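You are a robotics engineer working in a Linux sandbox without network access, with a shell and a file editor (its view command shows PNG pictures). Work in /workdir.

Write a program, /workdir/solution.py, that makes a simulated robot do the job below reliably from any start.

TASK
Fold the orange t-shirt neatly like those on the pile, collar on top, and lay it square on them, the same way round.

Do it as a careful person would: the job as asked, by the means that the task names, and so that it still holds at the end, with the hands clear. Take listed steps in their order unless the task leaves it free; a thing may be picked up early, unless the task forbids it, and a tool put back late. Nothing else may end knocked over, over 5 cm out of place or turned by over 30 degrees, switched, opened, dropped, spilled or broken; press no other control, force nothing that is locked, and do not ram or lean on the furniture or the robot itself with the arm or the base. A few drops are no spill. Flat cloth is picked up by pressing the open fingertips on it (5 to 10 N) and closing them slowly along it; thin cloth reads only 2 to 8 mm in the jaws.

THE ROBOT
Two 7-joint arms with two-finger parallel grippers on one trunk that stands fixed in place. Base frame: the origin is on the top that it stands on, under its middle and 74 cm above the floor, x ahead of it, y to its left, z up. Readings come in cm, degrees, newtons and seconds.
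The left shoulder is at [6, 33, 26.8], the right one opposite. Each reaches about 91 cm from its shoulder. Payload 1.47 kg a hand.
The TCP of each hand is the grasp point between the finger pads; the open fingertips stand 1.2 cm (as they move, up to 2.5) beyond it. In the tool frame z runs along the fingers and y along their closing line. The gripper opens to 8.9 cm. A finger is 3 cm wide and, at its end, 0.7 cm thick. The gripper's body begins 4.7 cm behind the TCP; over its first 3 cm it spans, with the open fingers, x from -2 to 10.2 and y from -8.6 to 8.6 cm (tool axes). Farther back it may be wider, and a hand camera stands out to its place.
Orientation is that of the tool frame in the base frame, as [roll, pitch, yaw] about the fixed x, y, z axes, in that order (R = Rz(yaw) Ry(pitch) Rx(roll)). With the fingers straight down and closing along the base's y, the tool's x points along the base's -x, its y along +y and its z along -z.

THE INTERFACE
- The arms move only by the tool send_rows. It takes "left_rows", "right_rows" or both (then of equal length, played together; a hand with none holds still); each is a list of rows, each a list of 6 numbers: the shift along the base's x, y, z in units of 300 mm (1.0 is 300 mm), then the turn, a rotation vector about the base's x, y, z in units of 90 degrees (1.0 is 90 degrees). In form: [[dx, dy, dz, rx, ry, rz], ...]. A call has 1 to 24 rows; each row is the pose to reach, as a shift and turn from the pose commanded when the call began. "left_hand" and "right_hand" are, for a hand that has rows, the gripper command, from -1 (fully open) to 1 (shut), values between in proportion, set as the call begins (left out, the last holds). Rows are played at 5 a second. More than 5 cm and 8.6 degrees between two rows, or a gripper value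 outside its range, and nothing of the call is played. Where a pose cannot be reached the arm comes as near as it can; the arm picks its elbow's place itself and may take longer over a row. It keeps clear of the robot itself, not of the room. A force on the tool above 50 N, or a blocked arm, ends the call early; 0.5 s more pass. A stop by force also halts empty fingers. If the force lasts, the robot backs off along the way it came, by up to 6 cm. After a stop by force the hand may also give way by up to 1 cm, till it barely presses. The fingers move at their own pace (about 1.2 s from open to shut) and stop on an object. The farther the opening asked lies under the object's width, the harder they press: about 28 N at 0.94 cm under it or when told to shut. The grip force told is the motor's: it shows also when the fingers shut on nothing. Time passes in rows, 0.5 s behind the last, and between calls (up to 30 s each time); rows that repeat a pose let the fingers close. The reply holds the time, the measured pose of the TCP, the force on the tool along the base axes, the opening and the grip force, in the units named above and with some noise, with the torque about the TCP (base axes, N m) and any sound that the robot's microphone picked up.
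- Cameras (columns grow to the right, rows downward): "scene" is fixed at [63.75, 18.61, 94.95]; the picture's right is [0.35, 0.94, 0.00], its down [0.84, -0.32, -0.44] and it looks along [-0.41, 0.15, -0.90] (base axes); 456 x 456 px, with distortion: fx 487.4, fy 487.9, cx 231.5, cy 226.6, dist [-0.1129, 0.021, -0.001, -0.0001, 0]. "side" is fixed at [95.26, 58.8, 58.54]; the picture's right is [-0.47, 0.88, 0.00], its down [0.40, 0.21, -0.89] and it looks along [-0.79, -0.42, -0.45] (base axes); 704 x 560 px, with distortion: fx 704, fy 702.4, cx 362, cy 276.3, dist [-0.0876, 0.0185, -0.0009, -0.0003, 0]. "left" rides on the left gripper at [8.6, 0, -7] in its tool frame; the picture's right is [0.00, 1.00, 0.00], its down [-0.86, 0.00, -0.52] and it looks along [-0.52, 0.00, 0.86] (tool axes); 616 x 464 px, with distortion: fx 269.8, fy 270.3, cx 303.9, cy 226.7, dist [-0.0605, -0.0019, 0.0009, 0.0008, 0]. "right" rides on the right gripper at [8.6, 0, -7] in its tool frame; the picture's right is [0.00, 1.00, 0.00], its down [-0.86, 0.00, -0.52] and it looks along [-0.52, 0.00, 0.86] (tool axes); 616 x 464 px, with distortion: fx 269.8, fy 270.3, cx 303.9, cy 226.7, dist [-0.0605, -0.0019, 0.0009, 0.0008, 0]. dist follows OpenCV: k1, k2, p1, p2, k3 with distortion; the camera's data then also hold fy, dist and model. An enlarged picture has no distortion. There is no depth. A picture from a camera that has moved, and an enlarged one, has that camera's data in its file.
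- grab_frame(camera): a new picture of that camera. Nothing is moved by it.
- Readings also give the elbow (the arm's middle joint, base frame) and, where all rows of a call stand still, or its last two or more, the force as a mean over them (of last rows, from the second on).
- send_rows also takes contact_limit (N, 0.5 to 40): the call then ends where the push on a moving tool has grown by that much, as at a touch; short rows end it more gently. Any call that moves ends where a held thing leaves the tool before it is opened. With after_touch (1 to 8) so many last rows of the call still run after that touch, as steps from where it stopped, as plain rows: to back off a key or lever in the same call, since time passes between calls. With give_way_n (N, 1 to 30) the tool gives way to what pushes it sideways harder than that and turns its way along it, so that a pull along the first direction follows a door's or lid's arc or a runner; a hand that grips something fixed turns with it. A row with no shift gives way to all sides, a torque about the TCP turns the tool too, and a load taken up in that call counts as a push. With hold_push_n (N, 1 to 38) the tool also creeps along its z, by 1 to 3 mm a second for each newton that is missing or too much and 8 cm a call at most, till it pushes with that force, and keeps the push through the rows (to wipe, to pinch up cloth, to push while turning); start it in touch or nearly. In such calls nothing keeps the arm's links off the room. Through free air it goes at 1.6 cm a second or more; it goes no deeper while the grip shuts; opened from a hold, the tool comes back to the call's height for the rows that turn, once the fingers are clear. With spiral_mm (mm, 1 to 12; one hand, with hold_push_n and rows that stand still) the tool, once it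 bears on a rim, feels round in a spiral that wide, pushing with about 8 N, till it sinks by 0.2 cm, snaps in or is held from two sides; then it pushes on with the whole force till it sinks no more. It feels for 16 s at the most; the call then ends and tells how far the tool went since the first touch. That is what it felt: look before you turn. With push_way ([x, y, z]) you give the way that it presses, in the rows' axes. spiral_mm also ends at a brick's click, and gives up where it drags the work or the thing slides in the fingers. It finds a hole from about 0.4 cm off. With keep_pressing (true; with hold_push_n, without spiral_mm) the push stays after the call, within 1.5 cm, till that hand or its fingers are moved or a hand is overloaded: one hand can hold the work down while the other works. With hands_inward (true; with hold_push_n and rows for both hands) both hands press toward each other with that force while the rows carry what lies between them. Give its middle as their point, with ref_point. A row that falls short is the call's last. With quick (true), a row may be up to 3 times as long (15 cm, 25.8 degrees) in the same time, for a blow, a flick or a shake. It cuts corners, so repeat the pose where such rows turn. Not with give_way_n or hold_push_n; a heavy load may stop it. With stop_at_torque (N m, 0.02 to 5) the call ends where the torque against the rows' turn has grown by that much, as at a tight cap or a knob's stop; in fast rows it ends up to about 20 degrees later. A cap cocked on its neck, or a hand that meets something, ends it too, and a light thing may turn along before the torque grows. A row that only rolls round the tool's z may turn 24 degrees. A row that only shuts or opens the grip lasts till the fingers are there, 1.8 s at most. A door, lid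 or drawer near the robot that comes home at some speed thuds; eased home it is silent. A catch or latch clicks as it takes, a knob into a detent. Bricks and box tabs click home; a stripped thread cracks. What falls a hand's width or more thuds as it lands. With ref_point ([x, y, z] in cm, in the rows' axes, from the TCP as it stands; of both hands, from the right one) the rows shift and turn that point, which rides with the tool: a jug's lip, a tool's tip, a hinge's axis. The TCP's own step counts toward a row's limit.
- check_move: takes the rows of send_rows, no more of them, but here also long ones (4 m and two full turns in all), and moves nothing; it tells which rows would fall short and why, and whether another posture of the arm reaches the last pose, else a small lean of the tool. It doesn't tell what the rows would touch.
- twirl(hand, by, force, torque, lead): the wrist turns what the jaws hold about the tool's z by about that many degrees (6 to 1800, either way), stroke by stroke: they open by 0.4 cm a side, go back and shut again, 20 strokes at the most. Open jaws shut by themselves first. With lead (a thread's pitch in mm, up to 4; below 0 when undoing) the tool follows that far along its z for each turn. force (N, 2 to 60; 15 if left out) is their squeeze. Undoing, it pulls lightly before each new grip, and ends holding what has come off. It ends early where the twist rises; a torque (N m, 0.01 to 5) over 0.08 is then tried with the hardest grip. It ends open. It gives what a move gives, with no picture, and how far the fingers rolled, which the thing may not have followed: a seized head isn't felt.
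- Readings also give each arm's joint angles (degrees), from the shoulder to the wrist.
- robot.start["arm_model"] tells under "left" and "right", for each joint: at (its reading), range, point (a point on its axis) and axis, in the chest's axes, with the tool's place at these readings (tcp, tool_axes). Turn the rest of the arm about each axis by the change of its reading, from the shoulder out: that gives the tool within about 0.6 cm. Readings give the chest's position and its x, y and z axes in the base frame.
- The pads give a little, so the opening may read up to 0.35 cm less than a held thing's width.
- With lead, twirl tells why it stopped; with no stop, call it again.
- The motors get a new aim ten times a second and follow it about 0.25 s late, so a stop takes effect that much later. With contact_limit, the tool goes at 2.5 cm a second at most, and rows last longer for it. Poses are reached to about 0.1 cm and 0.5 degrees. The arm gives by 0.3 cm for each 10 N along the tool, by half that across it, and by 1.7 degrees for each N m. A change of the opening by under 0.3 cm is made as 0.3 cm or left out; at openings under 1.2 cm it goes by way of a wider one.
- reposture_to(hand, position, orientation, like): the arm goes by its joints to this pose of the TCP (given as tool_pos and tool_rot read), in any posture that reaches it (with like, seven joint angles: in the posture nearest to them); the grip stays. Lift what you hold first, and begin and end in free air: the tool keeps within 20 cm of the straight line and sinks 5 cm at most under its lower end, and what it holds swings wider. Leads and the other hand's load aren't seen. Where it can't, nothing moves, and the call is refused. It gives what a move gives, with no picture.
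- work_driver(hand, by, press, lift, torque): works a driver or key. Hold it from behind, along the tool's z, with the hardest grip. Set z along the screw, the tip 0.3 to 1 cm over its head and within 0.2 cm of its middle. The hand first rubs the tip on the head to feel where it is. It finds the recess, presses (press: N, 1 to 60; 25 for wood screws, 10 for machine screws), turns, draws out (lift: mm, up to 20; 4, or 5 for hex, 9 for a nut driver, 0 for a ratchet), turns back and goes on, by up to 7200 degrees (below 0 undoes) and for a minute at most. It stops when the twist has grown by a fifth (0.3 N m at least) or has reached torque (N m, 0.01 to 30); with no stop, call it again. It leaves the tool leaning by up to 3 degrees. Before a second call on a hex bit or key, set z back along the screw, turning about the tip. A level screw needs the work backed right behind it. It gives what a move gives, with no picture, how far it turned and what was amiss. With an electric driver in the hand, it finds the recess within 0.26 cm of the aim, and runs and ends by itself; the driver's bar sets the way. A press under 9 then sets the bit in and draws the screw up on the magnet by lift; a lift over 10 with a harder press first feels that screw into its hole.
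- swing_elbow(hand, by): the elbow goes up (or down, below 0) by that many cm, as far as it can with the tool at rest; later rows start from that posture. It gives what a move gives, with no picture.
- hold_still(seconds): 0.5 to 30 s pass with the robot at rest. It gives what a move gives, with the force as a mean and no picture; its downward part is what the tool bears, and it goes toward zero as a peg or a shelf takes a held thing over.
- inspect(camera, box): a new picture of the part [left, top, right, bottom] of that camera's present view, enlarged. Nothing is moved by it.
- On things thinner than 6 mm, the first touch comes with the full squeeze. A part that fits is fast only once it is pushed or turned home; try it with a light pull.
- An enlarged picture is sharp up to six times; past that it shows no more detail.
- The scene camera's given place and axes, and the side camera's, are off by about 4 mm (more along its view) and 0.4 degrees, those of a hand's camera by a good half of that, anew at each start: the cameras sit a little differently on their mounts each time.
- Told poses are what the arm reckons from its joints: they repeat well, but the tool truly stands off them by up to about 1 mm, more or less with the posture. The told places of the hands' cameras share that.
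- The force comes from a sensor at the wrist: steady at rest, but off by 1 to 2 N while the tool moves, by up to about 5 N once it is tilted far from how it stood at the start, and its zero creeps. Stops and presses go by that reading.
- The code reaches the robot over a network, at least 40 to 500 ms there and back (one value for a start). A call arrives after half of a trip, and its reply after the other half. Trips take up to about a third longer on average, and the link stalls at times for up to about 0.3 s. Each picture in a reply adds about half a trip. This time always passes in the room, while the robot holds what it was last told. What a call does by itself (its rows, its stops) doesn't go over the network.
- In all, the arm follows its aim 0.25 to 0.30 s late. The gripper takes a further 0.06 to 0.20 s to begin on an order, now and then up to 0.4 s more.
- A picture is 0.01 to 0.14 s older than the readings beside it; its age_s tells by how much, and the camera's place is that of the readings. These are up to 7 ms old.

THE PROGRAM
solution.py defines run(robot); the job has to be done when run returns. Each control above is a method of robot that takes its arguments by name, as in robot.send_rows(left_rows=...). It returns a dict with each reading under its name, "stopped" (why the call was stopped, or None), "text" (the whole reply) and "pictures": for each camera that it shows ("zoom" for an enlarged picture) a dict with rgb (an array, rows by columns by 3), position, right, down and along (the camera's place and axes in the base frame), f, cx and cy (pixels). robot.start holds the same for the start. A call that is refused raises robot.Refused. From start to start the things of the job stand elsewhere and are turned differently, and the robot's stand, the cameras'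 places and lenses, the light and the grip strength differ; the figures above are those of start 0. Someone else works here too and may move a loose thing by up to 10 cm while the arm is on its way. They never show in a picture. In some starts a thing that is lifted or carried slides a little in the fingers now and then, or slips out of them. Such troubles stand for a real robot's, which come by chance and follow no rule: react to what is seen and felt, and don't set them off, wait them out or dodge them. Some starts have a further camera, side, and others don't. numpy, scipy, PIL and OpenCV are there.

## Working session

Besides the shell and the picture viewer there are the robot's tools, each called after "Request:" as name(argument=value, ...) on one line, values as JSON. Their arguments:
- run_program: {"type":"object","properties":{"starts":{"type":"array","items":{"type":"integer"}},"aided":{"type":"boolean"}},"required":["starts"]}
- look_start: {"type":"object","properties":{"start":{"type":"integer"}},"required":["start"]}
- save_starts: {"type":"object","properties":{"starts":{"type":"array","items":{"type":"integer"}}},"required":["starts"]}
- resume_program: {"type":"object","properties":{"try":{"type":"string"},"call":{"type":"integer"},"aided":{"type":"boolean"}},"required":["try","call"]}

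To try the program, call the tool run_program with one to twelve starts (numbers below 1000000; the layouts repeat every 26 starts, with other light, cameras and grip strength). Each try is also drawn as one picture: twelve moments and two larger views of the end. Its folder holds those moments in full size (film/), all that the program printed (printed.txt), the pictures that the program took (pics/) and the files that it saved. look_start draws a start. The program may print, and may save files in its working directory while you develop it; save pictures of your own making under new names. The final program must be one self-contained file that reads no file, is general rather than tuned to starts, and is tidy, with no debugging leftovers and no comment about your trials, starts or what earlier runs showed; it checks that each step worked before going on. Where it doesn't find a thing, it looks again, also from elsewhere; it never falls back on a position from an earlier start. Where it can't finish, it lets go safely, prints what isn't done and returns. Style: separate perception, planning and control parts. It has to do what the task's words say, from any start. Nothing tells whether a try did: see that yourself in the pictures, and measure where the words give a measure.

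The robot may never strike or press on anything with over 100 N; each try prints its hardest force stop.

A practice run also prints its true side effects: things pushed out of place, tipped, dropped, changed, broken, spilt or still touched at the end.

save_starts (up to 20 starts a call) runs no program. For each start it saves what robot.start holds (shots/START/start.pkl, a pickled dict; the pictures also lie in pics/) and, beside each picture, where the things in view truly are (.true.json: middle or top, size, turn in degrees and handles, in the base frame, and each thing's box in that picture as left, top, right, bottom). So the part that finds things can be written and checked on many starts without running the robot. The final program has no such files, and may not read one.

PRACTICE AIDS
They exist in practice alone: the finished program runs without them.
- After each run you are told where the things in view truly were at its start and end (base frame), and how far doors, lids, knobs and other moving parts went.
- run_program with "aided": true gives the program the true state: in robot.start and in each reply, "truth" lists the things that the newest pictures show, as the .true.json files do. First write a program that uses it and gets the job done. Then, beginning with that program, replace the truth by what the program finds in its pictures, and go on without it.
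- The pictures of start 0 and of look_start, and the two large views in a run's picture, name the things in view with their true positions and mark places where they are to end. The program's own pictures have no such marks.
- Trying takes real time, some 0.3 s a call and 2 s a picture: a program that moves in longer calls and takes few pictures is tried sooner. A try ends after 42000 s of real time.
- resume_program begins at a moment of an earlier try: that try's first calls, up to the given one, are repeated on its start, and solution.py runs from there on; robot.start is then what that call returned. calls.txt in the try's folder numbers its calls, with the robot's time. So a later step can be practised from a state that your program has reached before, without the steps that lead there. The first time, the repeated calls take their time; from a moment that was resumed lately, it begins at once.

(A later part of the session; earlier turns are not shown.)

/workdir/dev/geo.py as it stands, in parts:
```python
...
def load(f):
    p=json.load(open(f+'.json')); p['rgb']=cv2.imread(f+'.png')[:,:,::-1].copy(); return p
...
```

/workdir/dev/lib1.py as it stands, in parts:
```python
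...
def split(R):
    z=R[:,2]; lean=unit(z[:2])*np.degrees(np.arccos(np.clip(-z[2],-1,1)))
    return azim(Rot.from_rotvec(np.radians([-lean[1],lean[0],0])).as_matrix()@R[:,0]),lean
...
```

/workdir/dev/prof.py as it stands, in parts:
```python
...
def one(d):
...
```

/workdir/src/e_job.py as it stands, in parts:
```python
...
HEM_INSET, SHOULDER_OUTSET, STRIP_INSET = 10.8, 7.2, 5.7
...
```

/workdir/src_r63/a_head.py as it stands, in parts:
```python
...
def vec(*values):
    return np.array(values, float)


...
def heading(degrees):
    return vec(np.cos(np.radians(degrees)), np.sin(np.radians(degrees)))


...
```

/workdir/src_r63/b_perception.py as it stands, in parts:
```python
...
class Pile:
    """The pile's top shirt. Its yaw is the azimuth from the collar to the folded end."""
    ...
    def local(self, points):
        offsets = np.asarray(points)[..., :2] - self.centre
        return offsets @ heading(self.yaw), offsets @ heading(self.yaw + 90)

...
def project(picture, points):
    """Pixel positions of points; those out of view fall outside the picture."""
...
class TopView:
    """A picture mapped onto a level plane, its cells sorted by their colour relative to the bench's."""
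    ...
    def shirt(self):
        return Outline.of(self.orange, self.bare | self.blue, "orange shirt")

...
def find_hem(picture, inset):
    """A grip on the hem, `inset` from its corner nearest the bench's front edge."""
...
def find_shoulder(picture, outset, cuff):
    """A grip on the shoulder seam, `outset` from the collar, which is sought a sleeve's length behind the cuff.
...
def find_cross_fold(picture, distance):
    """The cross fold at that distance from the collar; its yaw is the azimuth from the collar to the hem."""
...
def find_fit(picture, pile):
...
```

```bash
cd /workdir; cat src/z_dev.py; cat dev/build.py; cat dev/lay.py; cat dev/res2.py; cat dev/stg.py; cat dev/layv.py; cat dev/fin2.py
```

```text
# ======== development harness
import time, traceback, sys
KEYS = {}
VARIANTS = {}
_t0 = time.time(); _T = {}
def log(*a):
    with open('log.txt', 'a') as f: print(*a, file=f)
def _r(x): return np.round(np.asarray(x, float), 1).tolist()
def _truth(rep):
    for t in rep.get('truth', []) or []:
        _T['shirt' if 'orange' in t['name'] else 'top' if t['centre'][2] > 2 else 'low'] = t
def _who():
    f = sys._getframe(); n = []
    while f:
        if isinstance(f.f_locals.get('self'), (Job, Hands)) and f.f_code.co_name[0] != '_' and f.f_code.co_name not in ('do', 'move'): n.append(f.f_code.co_name)
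        f = f.f_back
    return '/'.join(n[::-1])
def take(s, what): pass
_send, _look = Hands._send, Hands.look
_D = []
def _dsend(s, **a):
    import pickle
    q0 = list(s.readings['left_joint angles']); p0 = list(s.readings['left_tool_pos'])
    stop = _send(s, **a)
    msg = [l for l in s.readings['text'].split('\n') if 'leant' in l or 'hardest' in l or 'struck' in l or 'thud' in l]
    if msg and msg != _T.get('msg'): print(_who(), msg); _T['msg'] = msg
    _D.append(dict(who=_who(), q0=q0, p0=p0, rows=a.get('left_rows'), q1=list(s.readings['left_joint angles']), el=s.readings['left_elbow'], text=s.readings['text'])); pickle.dump(_D, open('dump.pk', 'wb'))
    hands = [h for h in HANDS if h + '_rows' in a]
    if 1:
        L = s.readings; what = _who(); take(s, what)
        f = lambda h: f"{h[0]} {_r(s.measured(h)[:3])} L{np.linalg.norm(s.measured(h)[4:]):.0f} F{_r(s.force(h))} w{s.opening(h)} el{(BENCH_AXES.T@L[h+'_elbow'])[0]:.0f} j7 {L[h+'_joint angles'][6]:.0f}".replace(', ', ',')
        log(f"t={L['time_s']} {what} | " + ' | '.join(f(h) for h in hands), stop[:150])
    return stop
def _dlook(s, camera):
    p = _look(s, camera); _truth(s.readings); take(s, p); t = _T.get('shirt'); o = ''
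    if t: o += f" own {_r(np.array(t['own_corners'])@BENCH_AXES)} neck {_r(np.array(t['neck'])@BENCH_AXES)} top {t['top_z']} size {t.get('size')}"
    for n in ('top', 'low'):
        if n in _T: o += f" {n} {_r((np.array(_T[n]['centre'])@BENCH_AXES)[:2])} {_T[n]['yaw']-45:.0f}"
    if camera in HANDS: log('   look', camera, o.replace(', ', ','))
    return p
Hands._send, Hands.look = _dsend, _dlook
def _peek(s, c):
    if c in HANDS or c in _cams: s.hands.look(c)
_cams = []
_ts = Job.take_strip
def _dts(s): return _ts(s)
Job.take_strip = _dts
_ov = Job.look_at_fit
def _dov(s): log(f"PILE {_r(s.pile.centre)} {s.pile.yaw:.1f}"); return _ov(s)
Job.look_at_fit = _dov
def _show(x):
    if isinstance(x, CrossFold): return f"Fold {_r(x.middle)} yaw {x.yaw:.1f} width {x.width:.1f}"
    if isinstance(x, Heap): return f"Heap {_r(x.middle)} tip {_r(x.tip)} side {x.side:.0f}"
    if isinstance(x, Pile): return f"Pile {_r(x.centre)} {x.yaw:.1f} {x.width:.1f}x{x.length:.1f}"
    if isinstance(x, Fit): return f"Fit {_r(x.overhangs)} bulges {_r([t.bulge for t in x.sides])} collar {x.collar:.1f}"
    if isinstance(x, Grip): return f"Grip {_r(x.point)} {x.ridge:.0f}"
    if isinstance(x, tuple): return ' '.join(map(_show, x))
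    return str(_r(x)) if isinstance(x, (np.ndarray, float)) else str(x)
def _wrapf(n, f):
    def g(*a, **k):
        try: x = f(*a, **k)
        except Trouble as e: log('   >', n, 'FAILED', e); raise
        try: log('   >', n, _show(x))
        except Exception: log('   >', n, '?')
        return x
    return g
for _n in list(globals()):
    if _n.startswith(('find_', 'track_', 'plan_', 'overhangs')): globals()[_n] = _wrapf(_n, globals()[_n])
_run = run
def run(robot):
    _cams.extend(robot.start['pictures'])
    if KEYS:
        k = min(KEYS, key=lambda s: np.linalg.norm(np.array(KEYS[s]) - robot.start['left_tool_pos'])); globals().update(VARIANTS.get(k, {})); log('variant', k)
    try: _run(robot)
    except Exception: log(traceback.format_exc()); traceback.print_exc()
    log('real', round(time.time() - _t0))
_rows0 = Hands._rows
def _drows(s, hands, legs):
    rows = _rows0(s, hands, legs)
    for h in hands:
        y = [s.aim[h][3]] + [r[h][3] for r in rows]
        if np.ptp(y) > 150 and s.opening(h) < 1: log('   !! big turn', h, _r(y))
    return rows
Hands._rows = _drows

import pickle,glob,sys,os
s=''.join(open(f).read() for f in sorted(glob.glob('/workdir/src/[a-y]_*.py')))
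if sys.argv[1:]!=['final']:
    V=eval(open('/workdir/dev/variants.py').read())
    KE={k:list(pickle.load(open(f'/workdir/shots/{k}/start.pkl','rb'))['left_tool_pos']) for k in V}
    s+=open('/workdir/src/z_dev.py').read().replace('KEYS = {}',f'KEYS = {KE}').replace('VARIANTS = {}',f'VARIANTS = {V}')
open('/workdir/solution.py','w').write(s); compile(s,'s','exec'); print(len(s.split('\n')),'lines')
# resume build from the strip on: lay.py RUNDIR "python overrides"
import sys,subprocess; sys.path.insert(0,'dev')
exec(open('dev/wall.py').read().split("if __name__")[0])
d='runs/'+sys.argv[1]
fs=sorted(glob.glob(d+'/pics/*.png')); fs=[f for f in fs if '/000_' not in f]; i=max(n for n,f in enumerate(fs) if 'right' in f)
P=find_pile(geo.load(fs[0][:-4])); P0=P
for f in fs[2:i]:
    if 'left' in f and np.linalg.norm(np.array(geo.load(f[:-4])['position'])@B-[11,60,58])<1:
        try: P=track_pile(geo.load(f[:-4]),P)
        except Trouble: pass
grabs=[int(l.split()[0]) for l in open(d+'/calls.txt') if 'grab_frame' in l]
w=lambda P:f'Pile(vec({P.centre[0]:.2f},{P.centre[1]:.2f}),{P.yaw:.2f},{P.width:.2f},{P.length:.2f})'
open('dev/body6.py','w').write(f'''job.home={w(P0)}; job.pile={w(P)}
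hands.robot.send_rows=robot.send_rows
globals().update({sys.argv[2] if sys.argv[2:] else ''})
fold=job.take_strip(); print('grips',hands.opening('left'),hands.opening('right'))
job.lay_on_pile(fold)
f=job.look_at_fit(); print('FIT',np.round(f.overhangs,1),[round(float(s.bulge),1) for s in f.sides],round(f.collar,1))
import pickle; pickle.dump((job.pile.centre,job.pile.yaw,job.pile.width,job.pile.length),open('pile.pk','wb'))
''')
subprocess.run(['python3','dev/res2.py',d.split('start')[1],'dev/body6.py']); print('call',grabs[i]-1)
# res2.py START file: solution.py for a resume; the file holds the body, with `job` at hand
import pickle,glob,sys,numpy as np
k=int(sys.argv[1]); s=''.join(open(f).read() for f in sorted(glob.glob('/workdir/src/[a-y]_*.py')))
st=pickle.load(open(f'/workdir/shots/{k%26}/start.pkl','rb'))
start={'chest position':list(st['chest position']),'arm_model':{h:{n:np.array(st['arm_model'][h][n]).tolist() for n in ('point','axis','tool_axes')} for h in('left','right')}}
s+=f'''
class _Proxy:
    def __init__(s,r): s.r=r; s.start={{**{start!r},**dict(r.start)}}; s.Refused=r.Refused
    def send_rows(s,**a):
        x=s.r.send_rows(**a); print(x['time_s'],x['left_tool_pos'],x['left_contact_force'],x['left_joint angles'],x['stopped']); return x
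    def grab_frame(s,**a): return s.r.grab_frame(**a)
def run(robot):
    job=Job(_Proxy(robot)); hands=job.hands
'''+''.join('    '+l for l in open(sys.argv[2]))
compile(s,'s','exec'); open('/workdir/solution.py','w').write(s)
# hem, shoulder, strip and first fit pictures: stg.py RUN...
import sys,pickle; sys.path.insert(0,'dev'); A=sys.argv[1:]; sys.argv=['x']
exec(open('dev/prof.py').read().split("if __name__=='__main__'")[0])
def orth(p,u0,u1,v0,v1,S,z=.5):
    v,u=np.meshgrid(np.arange(v0,v1,1/S),np.arange(u0,u1,1/S),indexing='ij')
    col,row=project(p,np.stack([u,v,np.full_like(u,z)],-1)); im=cv2.remap(p['rgb'],col,row,cv2.INTER_CUBIC)
    return np.clip(im.astype(float)*225/np.percentile(im[...,0],97),0,255).astype(np.uint8)[:,:,::-1].copy(),(lambda q:(int((q[0]-u0)*S),int((q[1]-v0)*S)))
C=[]
for k in A:
    d=glob.glob('runs/*'+k)[0]; fs=[f for f in sorted(glob.glob(d+'/pics/*.png')) if '/000_' not in f]; R=[f for f in fs if 'right' in f]; S=7
    p=geo.load(R[-2][:-4]); a,px=orth(p,-6,38,6,36,S)
    try: g=find_shoulder(p,SHOULDER_OUTSET,vec(35,15)); cv2.circle(a,px(g.point),4,(0,120,0),-1)
    except Trouble: pass
    b,_=orth(geo.load(R[-1][:-4]),-4,40,2,50,S,1); _,f,P=one(d); P=Pile(*P)
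    X,Y=np.meshgrid(np.arange(-21,21,1/S),np.arange(-22,22,1/S),indexing='ij'); pts=P.centre+X[...,None]*heading(P.yaw)-Y[...,None]*heading(P.yaw+90)
    p=geo.load(f[:-4]); col,row=project(p,np.concatenate([pts,np.full(X.shape+(1,),5.6)],-1)); c=cv2.remap(p['rgb'],col,row,cv2.INTER_CUBIC)
    c=np.clip(c.astype(float)*215/np.percentile(c[...,0],97),0,255).astype(np.uint8)[:,:,::-1].copy()
    cv2.rectangle(c,(int((22-13.65)*S),int((21-17.6)*S)),(int((22+13.65)*S),int((21+17.6)*S)),(255,80,0),1)
    im=np.vstack([x[:,:308] for x in(a,b,c)]); cv2.putText(im,d[5:],(4,14),0,.5,(0,0,0),1); C.append(im)
cv2.imwrite('out/a.png',np.hstack(C))
import sys,pickle; sys.path.insert(0,'dev')
from pt import *
I=[]
for k in sys.argv[1:]:
    d=glob.glob(f'runs/{k}_*')[0]; P=Pile(*pickle.load(open(glob.glob(d+'/**/pile.pk',recursive=True)[0],'rb'))); p=pic(d,'left',-1)
    S=8; A,C=np.meshgrid(np.arange(-21,21,1/S),np.arange(-19,19,1/S),indexing='ij'); pts=P.centre+A[...,None]*heading(P.yaw)+C[...,None]*heading(P.yaw+90)
    col,row=project(p,np.concatenate([pts,np.full(A.shape+(1,),5.6)],-1)); im=cv2.remap(p['rgb'],col,row,cv2.INTER_CUBIC)
    im=np.clip(im.astype(float)*215/np.percentile(im[...,0],97),0,255).astype(np.uint8)[:,:,::-1].copy()
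    cv2.rectangle(im,(int((19-13.65)*S),int((21-17.6)*S)),(int((19+13.65)*S),int((21+17.6)*S)),(255,80,0),1)
    cv2.putText(im,d[5:],(4,14),0,.5,(0,0,0),1); I.append(im)
n=min(len(I),4 if len(I) in (7,8) else 6)
while len(I)%n: I.append(I[0]*0)
cv2.imwrite('out/a.png',np.vstack([np.hstack(I[i:i+n]) for i in range(0,len(I),n)]))
# ortho view of the last left picture in the pile's true end frame: fin2.py round start:x,y,turn ...
import sys; sys.path.insert(0,'dev')
from pt import *
def view(d,x,y,t,S=10,z=5.6,idx=-1):
    f=sorted(glob.glob(f'{d}/pics/*_left.png'))[idx]; p=geo.load(f[:-4])
    P=Pile((BENCH_AXES.T@vec(x,y,0))[:2],t-45,27.3,35.2)
    a,c=np.meshgrid(np.arange(-25,25,1/S),np.arange(-21,21,1/S),indexing='ij')
    pts=P.centre+a[...,None]*heading(P.yaw)+c[...,None]*heading(P.yaw+90)
    col,row=project(p,np.concatenate([pts,np.full(a.shape+(1,),z)],-1)); im=cv2.remap(p['rgb'],col,row,cv2.INTER_CUBIC)
    im=np.clip(im.astype(float)*215/np.percentile(im[...,0],97),0,255).astype(np.uint8)[:,:,::-1].copy()
    for g,cl in((0,(255,80,0)),(2.5,(0,0,255))): cv2.rectangle(im,(int((21-13.65-g)*S),int((25-17.6-g)*S)),(int((21+13.65+g)*S),int((25+17.6+g)*S)),cl,1)
    print(d,'overhangs collar,fold,near,far',tr(lambda:r(find_overhangs(p,P))))
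    cv2.putText(im,d[5:],(4,14),0,.5,(0,0,0),1); return im
I=[]
for a in sys.argv[2:]:
    k,v=a.split(':'); I.append(view(f'runs/{sys.argv[1]}_start{k}',*map(float,v.split(','))))
n=4 if len(I) in(4,7,8,11,12) else 5 if len(I) in (5,10) else 3
while len(I)%n: I.append(I[0]*0)
cv2.imwrite('out/a.png',np.vstack([np.hstack(I[i:i+n]) for i in range(0,len(I),n)]))
```

```bash
cd /workdir; ls -d runs/05[4-9]* runs/06* | tr '\n' ' '; echo; ls runs/059_start154702; cat dev/prof.py; cat dev/pt.py; cat dev/col.py | head -40
```

```text
runs/054_start122217 runs/054_start123502 runs/054_start124812 runs/054_start126101 runs/054_start127411 runs/054_start128724 runs/054_start130013 runs/054_start131305 runs/054_start132620 runs/054_start133908 runs/054_start135225 runs/054_start136503 runs/055_start127411 runs/056_start133908 runs/057_start128724 runs/058_start127411 runs/059_start140400 runs/059_start141704 runs/059_start143006 runs/059_start144307 runs/059_start145609 runs/059_start146910 runs/059_start148214 runs/059_start149515 runs/059_start150816 runs/059_start152118 runs/059_start153425 runs/059_start154702 runs/060_start154702 runs/061_start154702 runs/062_start154702 runs/063_start158619 runs/063_start159921 runs/063_start161222 runs/063_start162523 runs/063_start163802 runs/063_start165117 runs/063_start166412 runs/063_start167724 runs/063_start169011 runs/063_start170307 runs/063_start171613 runs/063_start172904 
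calls.txt
dump.pk
film
film.png
log.txt
pics
printed.txt
solution.py
import sys,pickle; sys.path.insert(0,'dev')
exec(open('dev/wall.py').read().split("if __name__")[0])
import os
from multiprocessing import Pool
def one(d):
    try:
        fs=sorted(glob.glob(d+'/pics/*.png')); fs=[f for f in fs if '/000_' not in f]; i=max(n for n,f in enumerate(fs) if 'right' in f)
        P=find_pile(geo.load(fs[0][:-4]))
        for f in fs[2:i]:
            if 'left' in f and np.linalg.norm(np.array(geo.load(f[:-4])['position'])@B-[11,60,58])<1:
                try: P=track_pile(geo.load(f[:-4]),P)
                except Trouble: pass
        P=track_pile(geo.load(fs[i+1][:-4]),P)
        return d,fs[i+2],(P.centre,P.yaw,P.width,P.length)
    except Exception as e: return d,None,str(e)
if __name__=='__main__':
    ds=sorted(sum([glob.glob(f'runs/0{r}_start*') for r in (30,31,33,36,37,41)],[]))
    R=[x for x in Pool(4).map(one,ds) if x[1]]
    pickle.dump(R,open('out/fits.pk','wb')); print(len(R),len(ds))
import sys,glob,json,re,time,numpy as np,cv2
sys.path.insert(0,'dev'); import geo
exec(open('src/a_head.py').read()+open('src/b_perception.py').read())
find_overhangs=lambda p,P:find_fit(p,P).overhangs
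r=lambda x:np.round(x,1).tolist()
def truth(k):
    T={}
    for f in glob.glob(f'shots/{k%26}/pics/*.true.json'):
        for t in json.load(open(f))['things']: T['o' if 'orange' in t['name'] else 'top' if t['centre'][2]>2 else 'low']=t
    return T
def pic(d,cam,i): return geo.load(sorted(glob.glob(f'{d}/pics/*_{cam}.png'))[i][:-4])
def tr(f,*a):
    try: return f(*a)
    except Trouble as e: return str(e)
if __name__=='__main__':
  for d in sorted(glob.glob('runs/00[47]_*')):
    k=int(d.split('start')[1]); T=truth(k); p=pic(d,'left',1); print(d); t0=time.time()
    P=tr(find_pile,p); t0=time.time()-t0
    if isinstance(P,str) or 'top' not in T: print('  pile',P)
    else:
        c=(BENCH_AXES.T@T['top']['centre'])[:2]; a=T['top']['yaw']-45; Q=Pile(c,a,28.6,37.2); print('  pile fold-mid err',r(Q.local(P.point(P.length/2,0))-vec(18.6,0)),'yaw',r(P.yaw-a),'size',r([P.width,P.length]),'t %.2f'%t0)
    A=(BENCH_AXES.T@T['o']['own_corners'][2])[:2]; C=(BENCH_AXES.T@T['o']['centre'])[:2]; rot=azimuth(A-C)-azimuth([13.6,-6.2]); pA=A+heading(rot)*-2.6+heading(rot+90)*-.9
    g=tr(find_loose_sleeve,p); print('  A',g if isinstance(g,str) else (r([(g[1].point-pA)@heading(rot),(g[1].point-pA)@heading(rot+90)]),r(g[1].ridge-rot),r(g[0]-C)))
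    if '007' in d:
        L=open(d+'/log.txt').read(); pr=re.findall(r'\] press.*\n +l \[([^\]]*)\].*\n +r \[([^\]]*)\]',L)
        g=tr(find_trailing_sleeve,pic(d,'right',2)); print('  B',g if isinstance(g,str) else (r(g.point),r(g.ridge)),pr[1][1])
        g=tr(find_hem,pic(d,'left',2),9.6); print('  H',g if isinstance(g,str) else (r(g.point),r(g.ridge)),pr[2][0])
        if k!=5:
            g=tr(find_shoulder,pic(d,'right',3),7.7); print('  S',g if isinstance(g,str) else (r(g.point),r(g.ridge)),pr[3][1])
            g=tr(find_strip,pic(d,'right',4)); print('  strip',g if isinstance(g,str) else (r(g.yaw),r(g.collar),r(g.length),[tr(lambda y:r(g.width(y)),y) for y in(8,20,36)]))
import numpy as np,sys
D={70202:([40.5,31.4],[28.5,43.4],[40.0,32.8,44]),71512:([45.3,26.2],[31.4,36.9],[44,26.9,52]),72809:([66,49.4],[50,57.1],[65,49.5,62]),
74120:([64.4,43.2],[49.1,52.7],[63.2,44,55]),75424:([64.9,45.8],[48.5,56.6],[63.9,46.3,45]),76700:([63.6,51.3],[49.6,61.7],[63.1,52.2,50]),
78005:([58.6,41.9],[43.8,52],[58.1,42.9,53]),79307:([56.4,43.6],[45.8,57.5],[55.7,44.6,40]),80613:([56.8,51.3],[40.7,57.3],[55.7,52.9,60]),
81916:([63.2,46.3],[52.2,60.5],[62.8,47.4,39]),83221:([64.9,45.3],[50.8,56.1],[64.4,46.1,52]),84525:([65.8,44.1],[52.2,55.9],[64.1,44.2,49])}
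for k,(m,c,p) in D.items():
    a=np.radians(p[2]); n=np.array([np.cos(a),np.sin(a)])
    print(k,'collar vs pile %.1f  vs own middle %.1f'%((np.array(c)-p[:2])@n,(np.array(c)-m)@n))
```

```bash
cd /workdir; for d in runs/059_*; do echo $d; head -c 600 $d/printed.txt | head -8; done | head -60; find runs/059_start154702 -name 'log*' | head
```

```text
runs/059_start140400
The shirt lies folded on the pile.
runs/059_start141704
The shirt lies folded on the pile.
runs/059_start143006
The shirt lies folded on the pile.
runs/059_start144307
The shirt lies folded on the pile.
runs/059_start145609
The shirt lies folded on the pile.
runs/059_start146910
The shirt lies folded on the pile.
runs/059_start148214
The shirt lies folded on the pile.
runs/059_start149515
The shirt lies folded on the pile.
runs/059_start150816
The shirt lies folded on the pile.
runs/059_start152118
The shirt lies folded on the pile.
runs/059_start153425
The shirt lies folded on the pile.
runs/059_start154702
Not done: the shirt is 2.7 cm off an edge of the pile; the shirt is 2.6 cm off the size of the others
runs/059_start154702/log.txt
```

```bash
cd /workdir; cat > dev/tab.py <<'EOF'
# strip and fit measures for rounds: tab.py 054 059 ...
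import sys,pickle; sys.path.insert(0,'dev'); A=sys.argv[1:]; sys.argv=['x']
exec(open('dev/prof.py').read().split("if __name__=='__main__'")[0])
def tips(along,across,W):
    mid=(np.percentile(across,97)+np.percentile(across,3))/2
    q=W/4; off=across-mid
    i=[np.where(np.abs(off-h)<q-1,along,np.inf).argmin() for h in(-q,q)]
    return off[i],along[i]
def row(d):
    try:
        fs=[f for f in sorted(glob.glob(d+'/pics/*.png')) if '/000_' not in f]; R=[f for f in fs if 'right' in f]
        _,f,P=one(d); P=Pile(*P); p=geo.load(R[-1][:-4]); F=find_cross_fold(p,P.length+.2)
        o=TopView(p,1.0).shirt(); pts=o.points[o.real]-F.middle; al,ac=pts@heading(F.yaw),pts@heading(F.yaw+90)
        m=al<0; t,ta=tips(al[m],ac[m],P.width)
        def w(s): 
            k=np.abs(al-s)<1.5; return [np.median(ac[k&(ac<0)]),np.median(ac[k&(ac>0)])] if (k&(ac<0)).any() and (k&(ac>0)).any() else [np.nan]*2
        W=np.array([w(s) for s in(-28,-18,0,15)])
        out=[]
        for g in (f,[x for x in fs if 'left' in x][-1]):
            q=geo.load(g[:-4]); oo=TopView(q,5.6).shirt(); a,c=P.local(oo.points); tt,_=tips(a,c,P.width); out.append(tt.mean())
        fit=find_fit(geo.load(f[:-4]),P)
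        hem=''
        if os.path.exists(d+'/log.txt'):
            L=[l for l in open(d+'/log.txt') if ' tuck_sides |' in l][0]; hem=' '.join(re.findall(r' w([\d.]+)',L))
        return f"{d[5:]} strip collar {t.mean()+ (np.percentile(ac[m],97)+np.percentile(ac[m],3))/2 - W[0].mean():5.1f} gap {t[1]-t[0]:4.1f} dtip {ta[1]-ta[0]:4.1f} widths {np.round(W[:,1]-W[:,0],1)} | fit1 collar {out[0]:5.1f} last {out[1]:5.1f} over {np.round(fit.overhangs,1)} {hem}"
    except Exception as e: return f'{d} {e!r}'
import re
ds=sorted(sum([glob.glob(f'runs/{r}_start*') for r in A],[]))
for x in Pool(4).map(row,ds): print(x)
EOF
python3 dev/tab.py 054 059 063
```

```text
054_start122217 strip collar  -0.1 gap 14.7 dtip  1.0 widths [25.5 25.7 26.   nan] | fit1 collar  -1.6 last   0.0 over [-0.1  0.4  2.7  0.5] 
054_start123502 strip collar  -0.5 gap 12.8 dtip  0.6 widths [25.5 26.2 25.5  nan] | fit1 collar   0.9 last  -0.5 over [0.1 0.7 1.3 0.3] 
054_start124812 strip collar   0.2 gap 14.4 dtip  0.6 widths [26.3 25.5 26.2  nan] | fit1 collar   0.1 last   0.5 over [-0.2  0.5  1.3  0.9] 
054_start126101 strip collar  -0.7 gap 14.8 dtip  1.5 widths [25.5 25.2 25.3  nan] | fit1 collar   1.0 last   1.5 over [0.8 0.3 2.1 0.6] 
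054_start127411 strip collar  -0.2 gap 12.6 dtip  0.5 widths [27.5 28.5 28.2  nan] | fit1 collar  -0.3 last  -0.2 over [0.6 0.5 2.7 2.1] 
054_start128724 strip collar   1.5 gap 14.4 dtip  1.1 widths [26. 26. 26. nan] | fit1 collar   0.7 last  -0.2 over [-0.3  0.7  0.8  1. ] 
054_start130013 strip collar   0.1 gap 14.3 dtip  1.5 widths [24.5 24.6 25.   nan] | fit1 collar  -1.1 last  -0.6 over [ 0.6  0.2  1.8 -0.8] 
054_start131305 strip collar   0.3 gap 14.6 dtip  0.5 widths [25.5 26.5 26.1  nan] | fit1 collar  -0.7 last   0.4 over [0.  0.6 0.6 1. ] 
054_start132620 strip collar  -0.8 gap 14.4 dtip  1.0 widths [27.  26.7 26.3  nan] | fit1 collar  -1.1 last  -1.1 over [ 0.4 -0.6  1.9  0.1] 
054_start133908 strip collar   0.0 gap 14.3 dtip  0.6 widths [26.3 26.  26.3  nan] | fit1 collar   0.9 last   1.3 over [0.2 0.5 1.8 1.1] 
054_start135225 strip collar  -0.8 gap 14.9 dtip  0.9 widths [26.7 26.5 26.   nan] | fit1 collar  -0.5 last   0.8 over [0.  0.7 1.5 0.9] 
054_start136503 strip collar  -0.7 gap 14.7 dtip  1.2 widths [25.8 25.1 24.8  nan] | fit1 collar  -0.3 last  -2.2 over [0.3 0.7 0.1 0.4] 
059_start140400 strip collar  -0.4 gap 14.8 dtip  1.6 widths [25.7 25.2 25.5  nan] | fit1 collar  -1.0 last   1.3 over [-0.1  0.5  1.5 -0. ] 0.39 0.45
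059_start141704 strip collar  -0.8 gap 14.6 dtip  1.1 widths [26.2 26.5 26.   nan] | fit1 collar  -1.1 last  -2.0 over [ 0.3  0.6  2.  -0.1] 0.4 0.4
059_start143006 strip collar   0.4 gap 14.7 dtip  0.8 widths [24.3 24.8 24.5  nan] | fit1 collar   0.4 last  -0.5 over [ 0.4 -0.2  1.8 -0.5] 0.36 0.36
059_start144307 strip collar   0.1 gap 14.2 dtip  1.2 widths [24.5 24.3 25.   nan] | fit1 collar  -0.7 last  -3.1 over [-0.2  0.9  1.7 -0.7] 0.33 0.4
059_start145609 strip collar  -0.7 gap 14.6 dtip  0.2 widths [25.2 24.8 24.5  nan] | fit1 collar  -0.4 last  -0.7 over [-0.3  1.3 -0.6 -0.2] 0.37 0.37
059_start146910 strip collar  -0.5 gap 14.5 dtip  1.0 widths [25.3 25.3 25.5  nan] | fit1 collar   0.3 last  -0.4 over [ 0.9  0.4 -0.   0.2] 0.36 0.36
059_start148214 strip collar  -0.1 gap 13.9 dtip  1.7 widths [25.3 23.7 25.   nan] | fit1 collar   0.5 last  -0.9 over [ 0.9  0.2  1.6 -0.6] 0.37 0.44
059_start149515 strip collar   0.2 gap 14.7 dtip  1.3 widths [23.8 23.1 23.8  nan] | fit1 collar   1.9 last  -2.1 over [-0.1  0.3  0.2 -1. ] 0.48 0.44
059_start150816 strip collar  -0.3 gap 14.6 dtip  0.7 widths [24.6 23.8 24.3  nan] | fit1 collar  -0.7 last  -2.5 over [-0.1  0.1  0.5 -0.4] 0.41 0.36
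059_start152118 strip collar   0.9 gap 13.8 dtip  0.8 widths [26.  26.7 26.   nan] | fit1 collar   2.0 last  -2.2 over [-0.2  0.8  2.6 -0.2] 0.41 0.36
059_start153425 strip collar  -0.4 gap 13.6 dtip  0.5 widths [25.3 24.9 25.   nan] | fit1 collar   0.7 last   1.8 over [ 0.4  0.6  0.4 -0. ] 0.36 0.36
059_start154702 strip collar  -1.3 gap 11.0 dtip  0.7 widths [24.9 26.7 26.3  nan] | fit1 collar  -1.6 last  -0.1 over [-0.3  2.6 -0.1  2.2] 0.35 0.35
063_start158619 strip collar   0.7 gap 13.6 dtip  1.4 widths [24.4 24.1 24.5  nan] | fit1 collar   1.1 last   0.8 over [0.3 0.1 0.9 0.1] 
063_start159921 strip collar  -0.6 gap 13.5 dtip  1.0 widths [25.4 25.7 25.5  nan] | fit1 collar   0.1 last   1.5 over [ 0.3  0.8  2.3 -0.5] 
063_start161222 strip collar  -0.3 gap 14.9 dtip  1.4 widths [25.2 25.2 25.2  nan] | fit1 collar  -0.7 last  -1.3 over [-0.3  0.8  2.   0.7] 
063_start162523 strip collar   0.2 gap 14.5 dtip  1.6 widths [24.7 24.2 24.5  nan] | fit1 collar   0.5 last   0.1 over [-0.   0.1  1.5 -0.6] 
063_start163802 strip collar  -1.2 gap 14.6 dtip  0.7 widths [26.  24.9 25.   nan] | fit1 collar  -0.5 last  -1.5 over [-0.6  0.4  1.8 -0.9] 
063_start165117 strip collar  -0.1 gap 14.5 dtip  1.8 widths [25.  25.  24.8  nan] | fit1 collar  -0.6 last  -0.6 over [ 0.8  0.   1.8 -0.3] 
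063_start166412 strip collar  -0.5 gap 12.9 dtip  0.4 widths [26.5 27.3 26.2  nan] | fit1 collar   0.2 last   0.1 over [1.2 0.6 0.9 2. ] 
063_start167724 strip collar   0.4 gap 13.5 dtip  0.3 widths [24.  24.6 24.5  nan] | fit1 collar  -1.1 last  -0.9 over [ 0.   0.7  1.7 -1.4] 
063_start169011 strip collar   1.0 gap 15.1 dtip  0.3 widths [25.8 26.5 26.3  nan] | fit1 collar   3.8 last   3.0 over [0.2 0.4 1.9 0.5] 
063_start170307 strip collar  -0.4 gap 13.9 dtip  0.4 widths [25.  24.5 24.   nan] | fit1 collar   0.1 last  -2.3 over [-0.5  0.4 -0.2 -0.6] 
063_start171613 strip collar  -1.4 gap 14.2 dtip -0.5 widths [26.7 27.4 27.5  nan] | fit1 collar  -2.9 last  -0.9 over [1.8 0.4 2.4 0.8] 
063_start172904 strip collar  -0.5 gap 14.6 dtip  0.9 widths [25.5 25.5 25.8  nan] | fit1 collar  -0.6 last  -0.7 over [ 0.2  0.6  1.4 -0.2] 
```

```bash
cd /workdir; cat > dev/fitv.py <<'EOF'
# first-fit views of rounds: fitv.py 063 ...
import sys,pickle; sys.path.insert(0,'dev'); A=sys.argv[1:]; sys.argv=['x']
exec(open('dev/prof.py').read().split("if __name__=='__main__'")[0])
def im(d):
    S=7; _,f,P=one(d); P=Pile(*P)
    X,Y=np.meshgrid(np.arange(-21,21,1/S),np.arange(-19,19,1/S),indexing='ij'); pts=P.centre+X[...,None]*heading(P.yaw)+Y[...,None]*heading(P.yaw+90)
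    p=geo.load(f[:-4]); col,row=project(p,np.concatenate([pts,np.full(X.shape+(1,),5.6)],-1)); c=cv2.remap(p['rgb'],col,row,cv2.INTER_CUBIC)
    c=np.clip(c.astype(float)*215/np.percentile(c[...,0],97),0,255).astype(np.uint8)[:,:,::-1].copy()
    cv2.rectangle(c,(int((19-13.65)*S),int((21-17.6)*S)),(int((19+13.65)*S),int((21+17.6)*S)),(255,80,0),1)
    cv2.putText(c,d[5:],(4,14),0,.5,(0,0,0),1); return c
ds=sorted(sum([glob.glob(f'runs/{r}*') for r in A],[])); I=Pool(4).map(im,ds); n=min(6,len(I))
while len(I)%n: I.append(I[0]*0)
cv2.imwrite('out/a.png',np.vstack([np.hstack(I[i:i+n]) for i in range(0,len(I),n)]))
EOF
python3 dev/fitv.py 054 059 063
```

```text
(no output)
```

View /workdir/out/a.png

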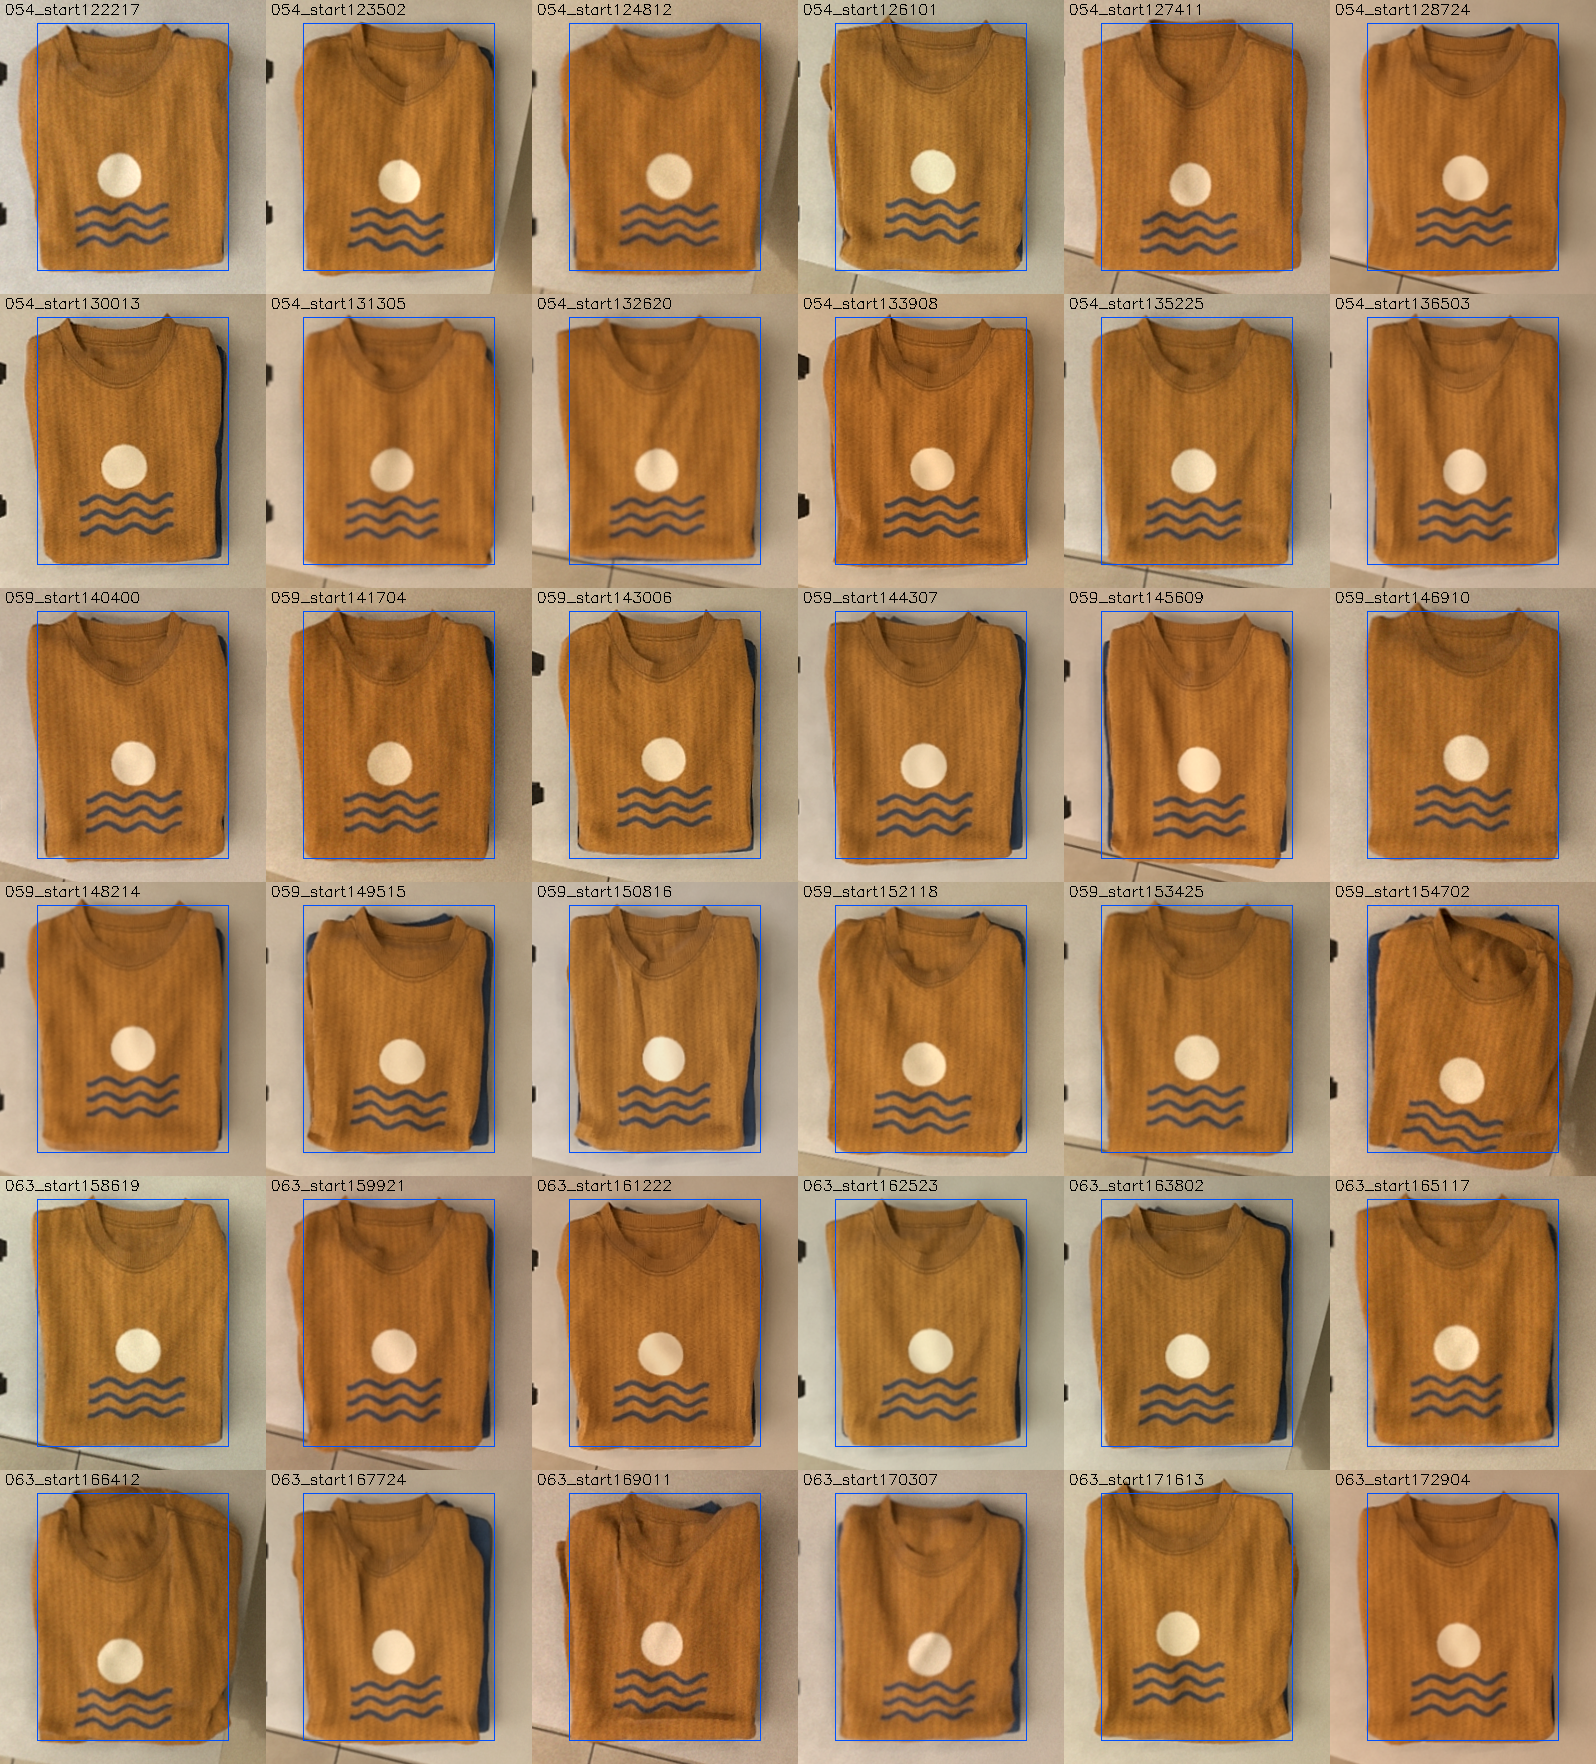

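```bash
cd /workdir; cat > dev/stg2.py <<'EOF'
# hem, shoulder and strip pictures over the whole bench: stg2.py RUN...
import sys,pickle; sys.path.insert(0,'dev'); A=sys.argv[1:]; sys.argv=['x']
exec(open('dev/prof.py').read().split("if __name__=='__main__'")[0])
def orth(p,u0,u1,v0,v1,S,z=.5):
    v,u=np.meshgrid(np.arange(v0,v1,1/S),np.arange(u0,u1,1/S),indexing='ij')
    col,row=project(p,np.stack([u,v,np.full_like(u,z)],-1)); im=cv2.remap(p['rgb'],col,row,cv2.INTER_CUBIC)
    o=im[...,0][(im[...,0].astype(int)>1.6*im[...,2])]
    return np.clip(im.astype(float)*200/np.percentile(o,90),0,255).astype(np.uint8)[:,:,::-1].copy(),(lambda q:(int((q[0]-u0)*S),int((q[1]-v0)*S)))
C=[]
for k in A:
    d=glob.glob('runs/*'+k)[0]; fs=[f for f in sorted(glob.glob(d+'/pics/*.png')) if '/000_' not in f]; R=[f for f in fs if 'right' in f]; S=6
    H=[f for f in fs if 'left' in f and f<R[-2]][-1]
    p=geo.load(H[:-4]); h,px=orth(p,-10,44,5,75,S)
    try: g=find_hem(p,HEM_INSET); cv2.circle(h,px(g.point),4,(0,120,0),-1)
    except Trouble: pass
    p=geo.load(R[-2][:-4]); a,px=orth(p,-10,44,5,80,S)
    try: g=find_shoulder(p,SHOULDER_OUTSET,vec(35,15)); cv2.circle(a,px(g.point),4,(0,120,0),-1)
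    except Trouble: pass
    b,_=orth(geo.load(R[-1][:-4]),-10,44,2,80,S,1)
    im=np.vstack([h,a,b]); cv2.putText(im,d[5:],(4,14),0,.5,(0,0,0),1); C.append(im)
cv2.imwrite('out/a.png',np.hstack(C))
EOF
python3 dev/stg2.py 063_start166412 059_start154702 054_start123502 054_start124812 054_start127411 063_start172904
```

```text
(no output)
```

View /workdir/out/a.png

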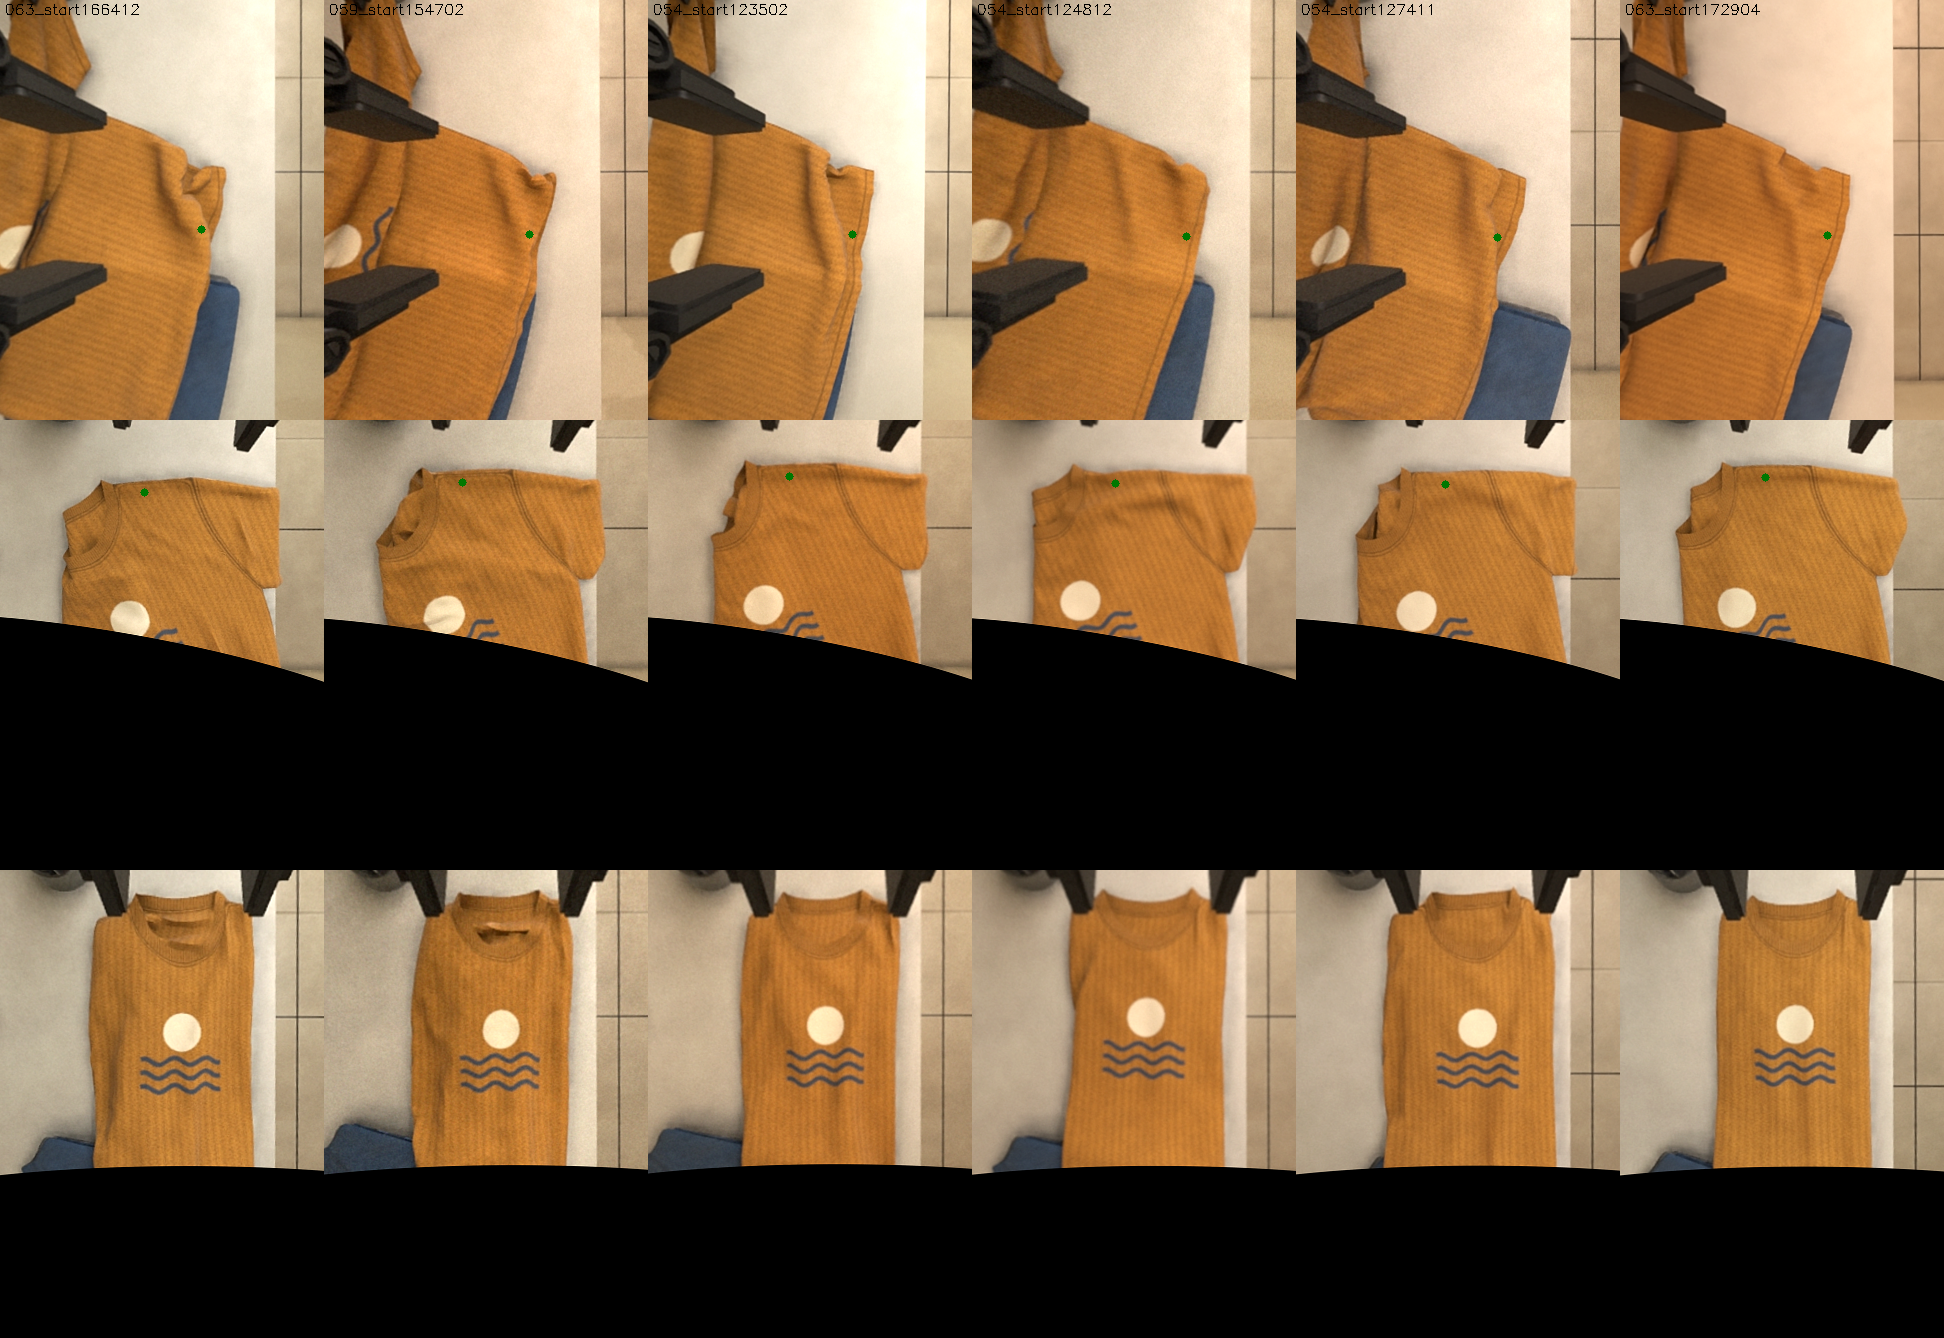

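```bash
cd /workdir; cat > dev/hemv.py <<'EOF'
# hem pictures: hemv.py 054 059 ...
import sys,pickle; sys.path.insert(0,'dev'); A=sys.argv[1:]; sys.argv=['x']
exec(open('dev/prof.py').read().split("if __name__=='__main__'")[0])
def orth(p,u0,u1,v0,v1,S,z=.5):
    v,u=np.meshgrid(np.arange(v0,v1,1/S),np.arange(u0,u1,1/S),indexing='ij')
    col,row=project(p,np.stack([u,v,np.full_like(u,z)],-1)); im=cv2.remap(p['rgb'],col,row,cv2.INTER_CUBIC)
    o=im[...,0][(im[...,0].astype(int)>1.6*im[...,2])]
    return np.clip(im.astype(float)*215/np.percentile(o,90),0,255).astype(np.uint8)[:,:,::-1].copy(),(lambda q:(int((q[0]-u0)*S),int((q[1]-v0)*S)))
def im(d):
    fs=[f for f in sorted(glob.glob(d+'/pics/*.png')) if '/000_' not in f]; R=[f for f in fs if 'right' in f]; S=9
    H=[f for f in fs if 'left' in f and (len(R)<3 or f<R[-2])][-1]
    p=geo.load(H[:-4]); h,px=orth(p,12,36,28,66,S)
    try: g=find_hem(p,HEM_INSET); cv2.circle(h,px(g.point),3,(0,120,0),-1)
    except Trouble: pass
    cv2.putText(h,d[5:8]+' '+d.split('start')[1],(4,14),0,.5,(0,0,0),1); return h
ds=sorted(sum([glob.glob(f'runs/{r}*') for r in A],[])); I=Pool(4).map(im,ds); n=min(9,len(I))
while len(I)%n: I.append(I[0]*0)
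cv2.imwrite('out/a.png',np.vstack([np.hstack(I[i:i+n]) for i in range(0,len(I),n)]))
EOF
python3 dev/hemv.py 054 059 063
```

```text
(no output)
```

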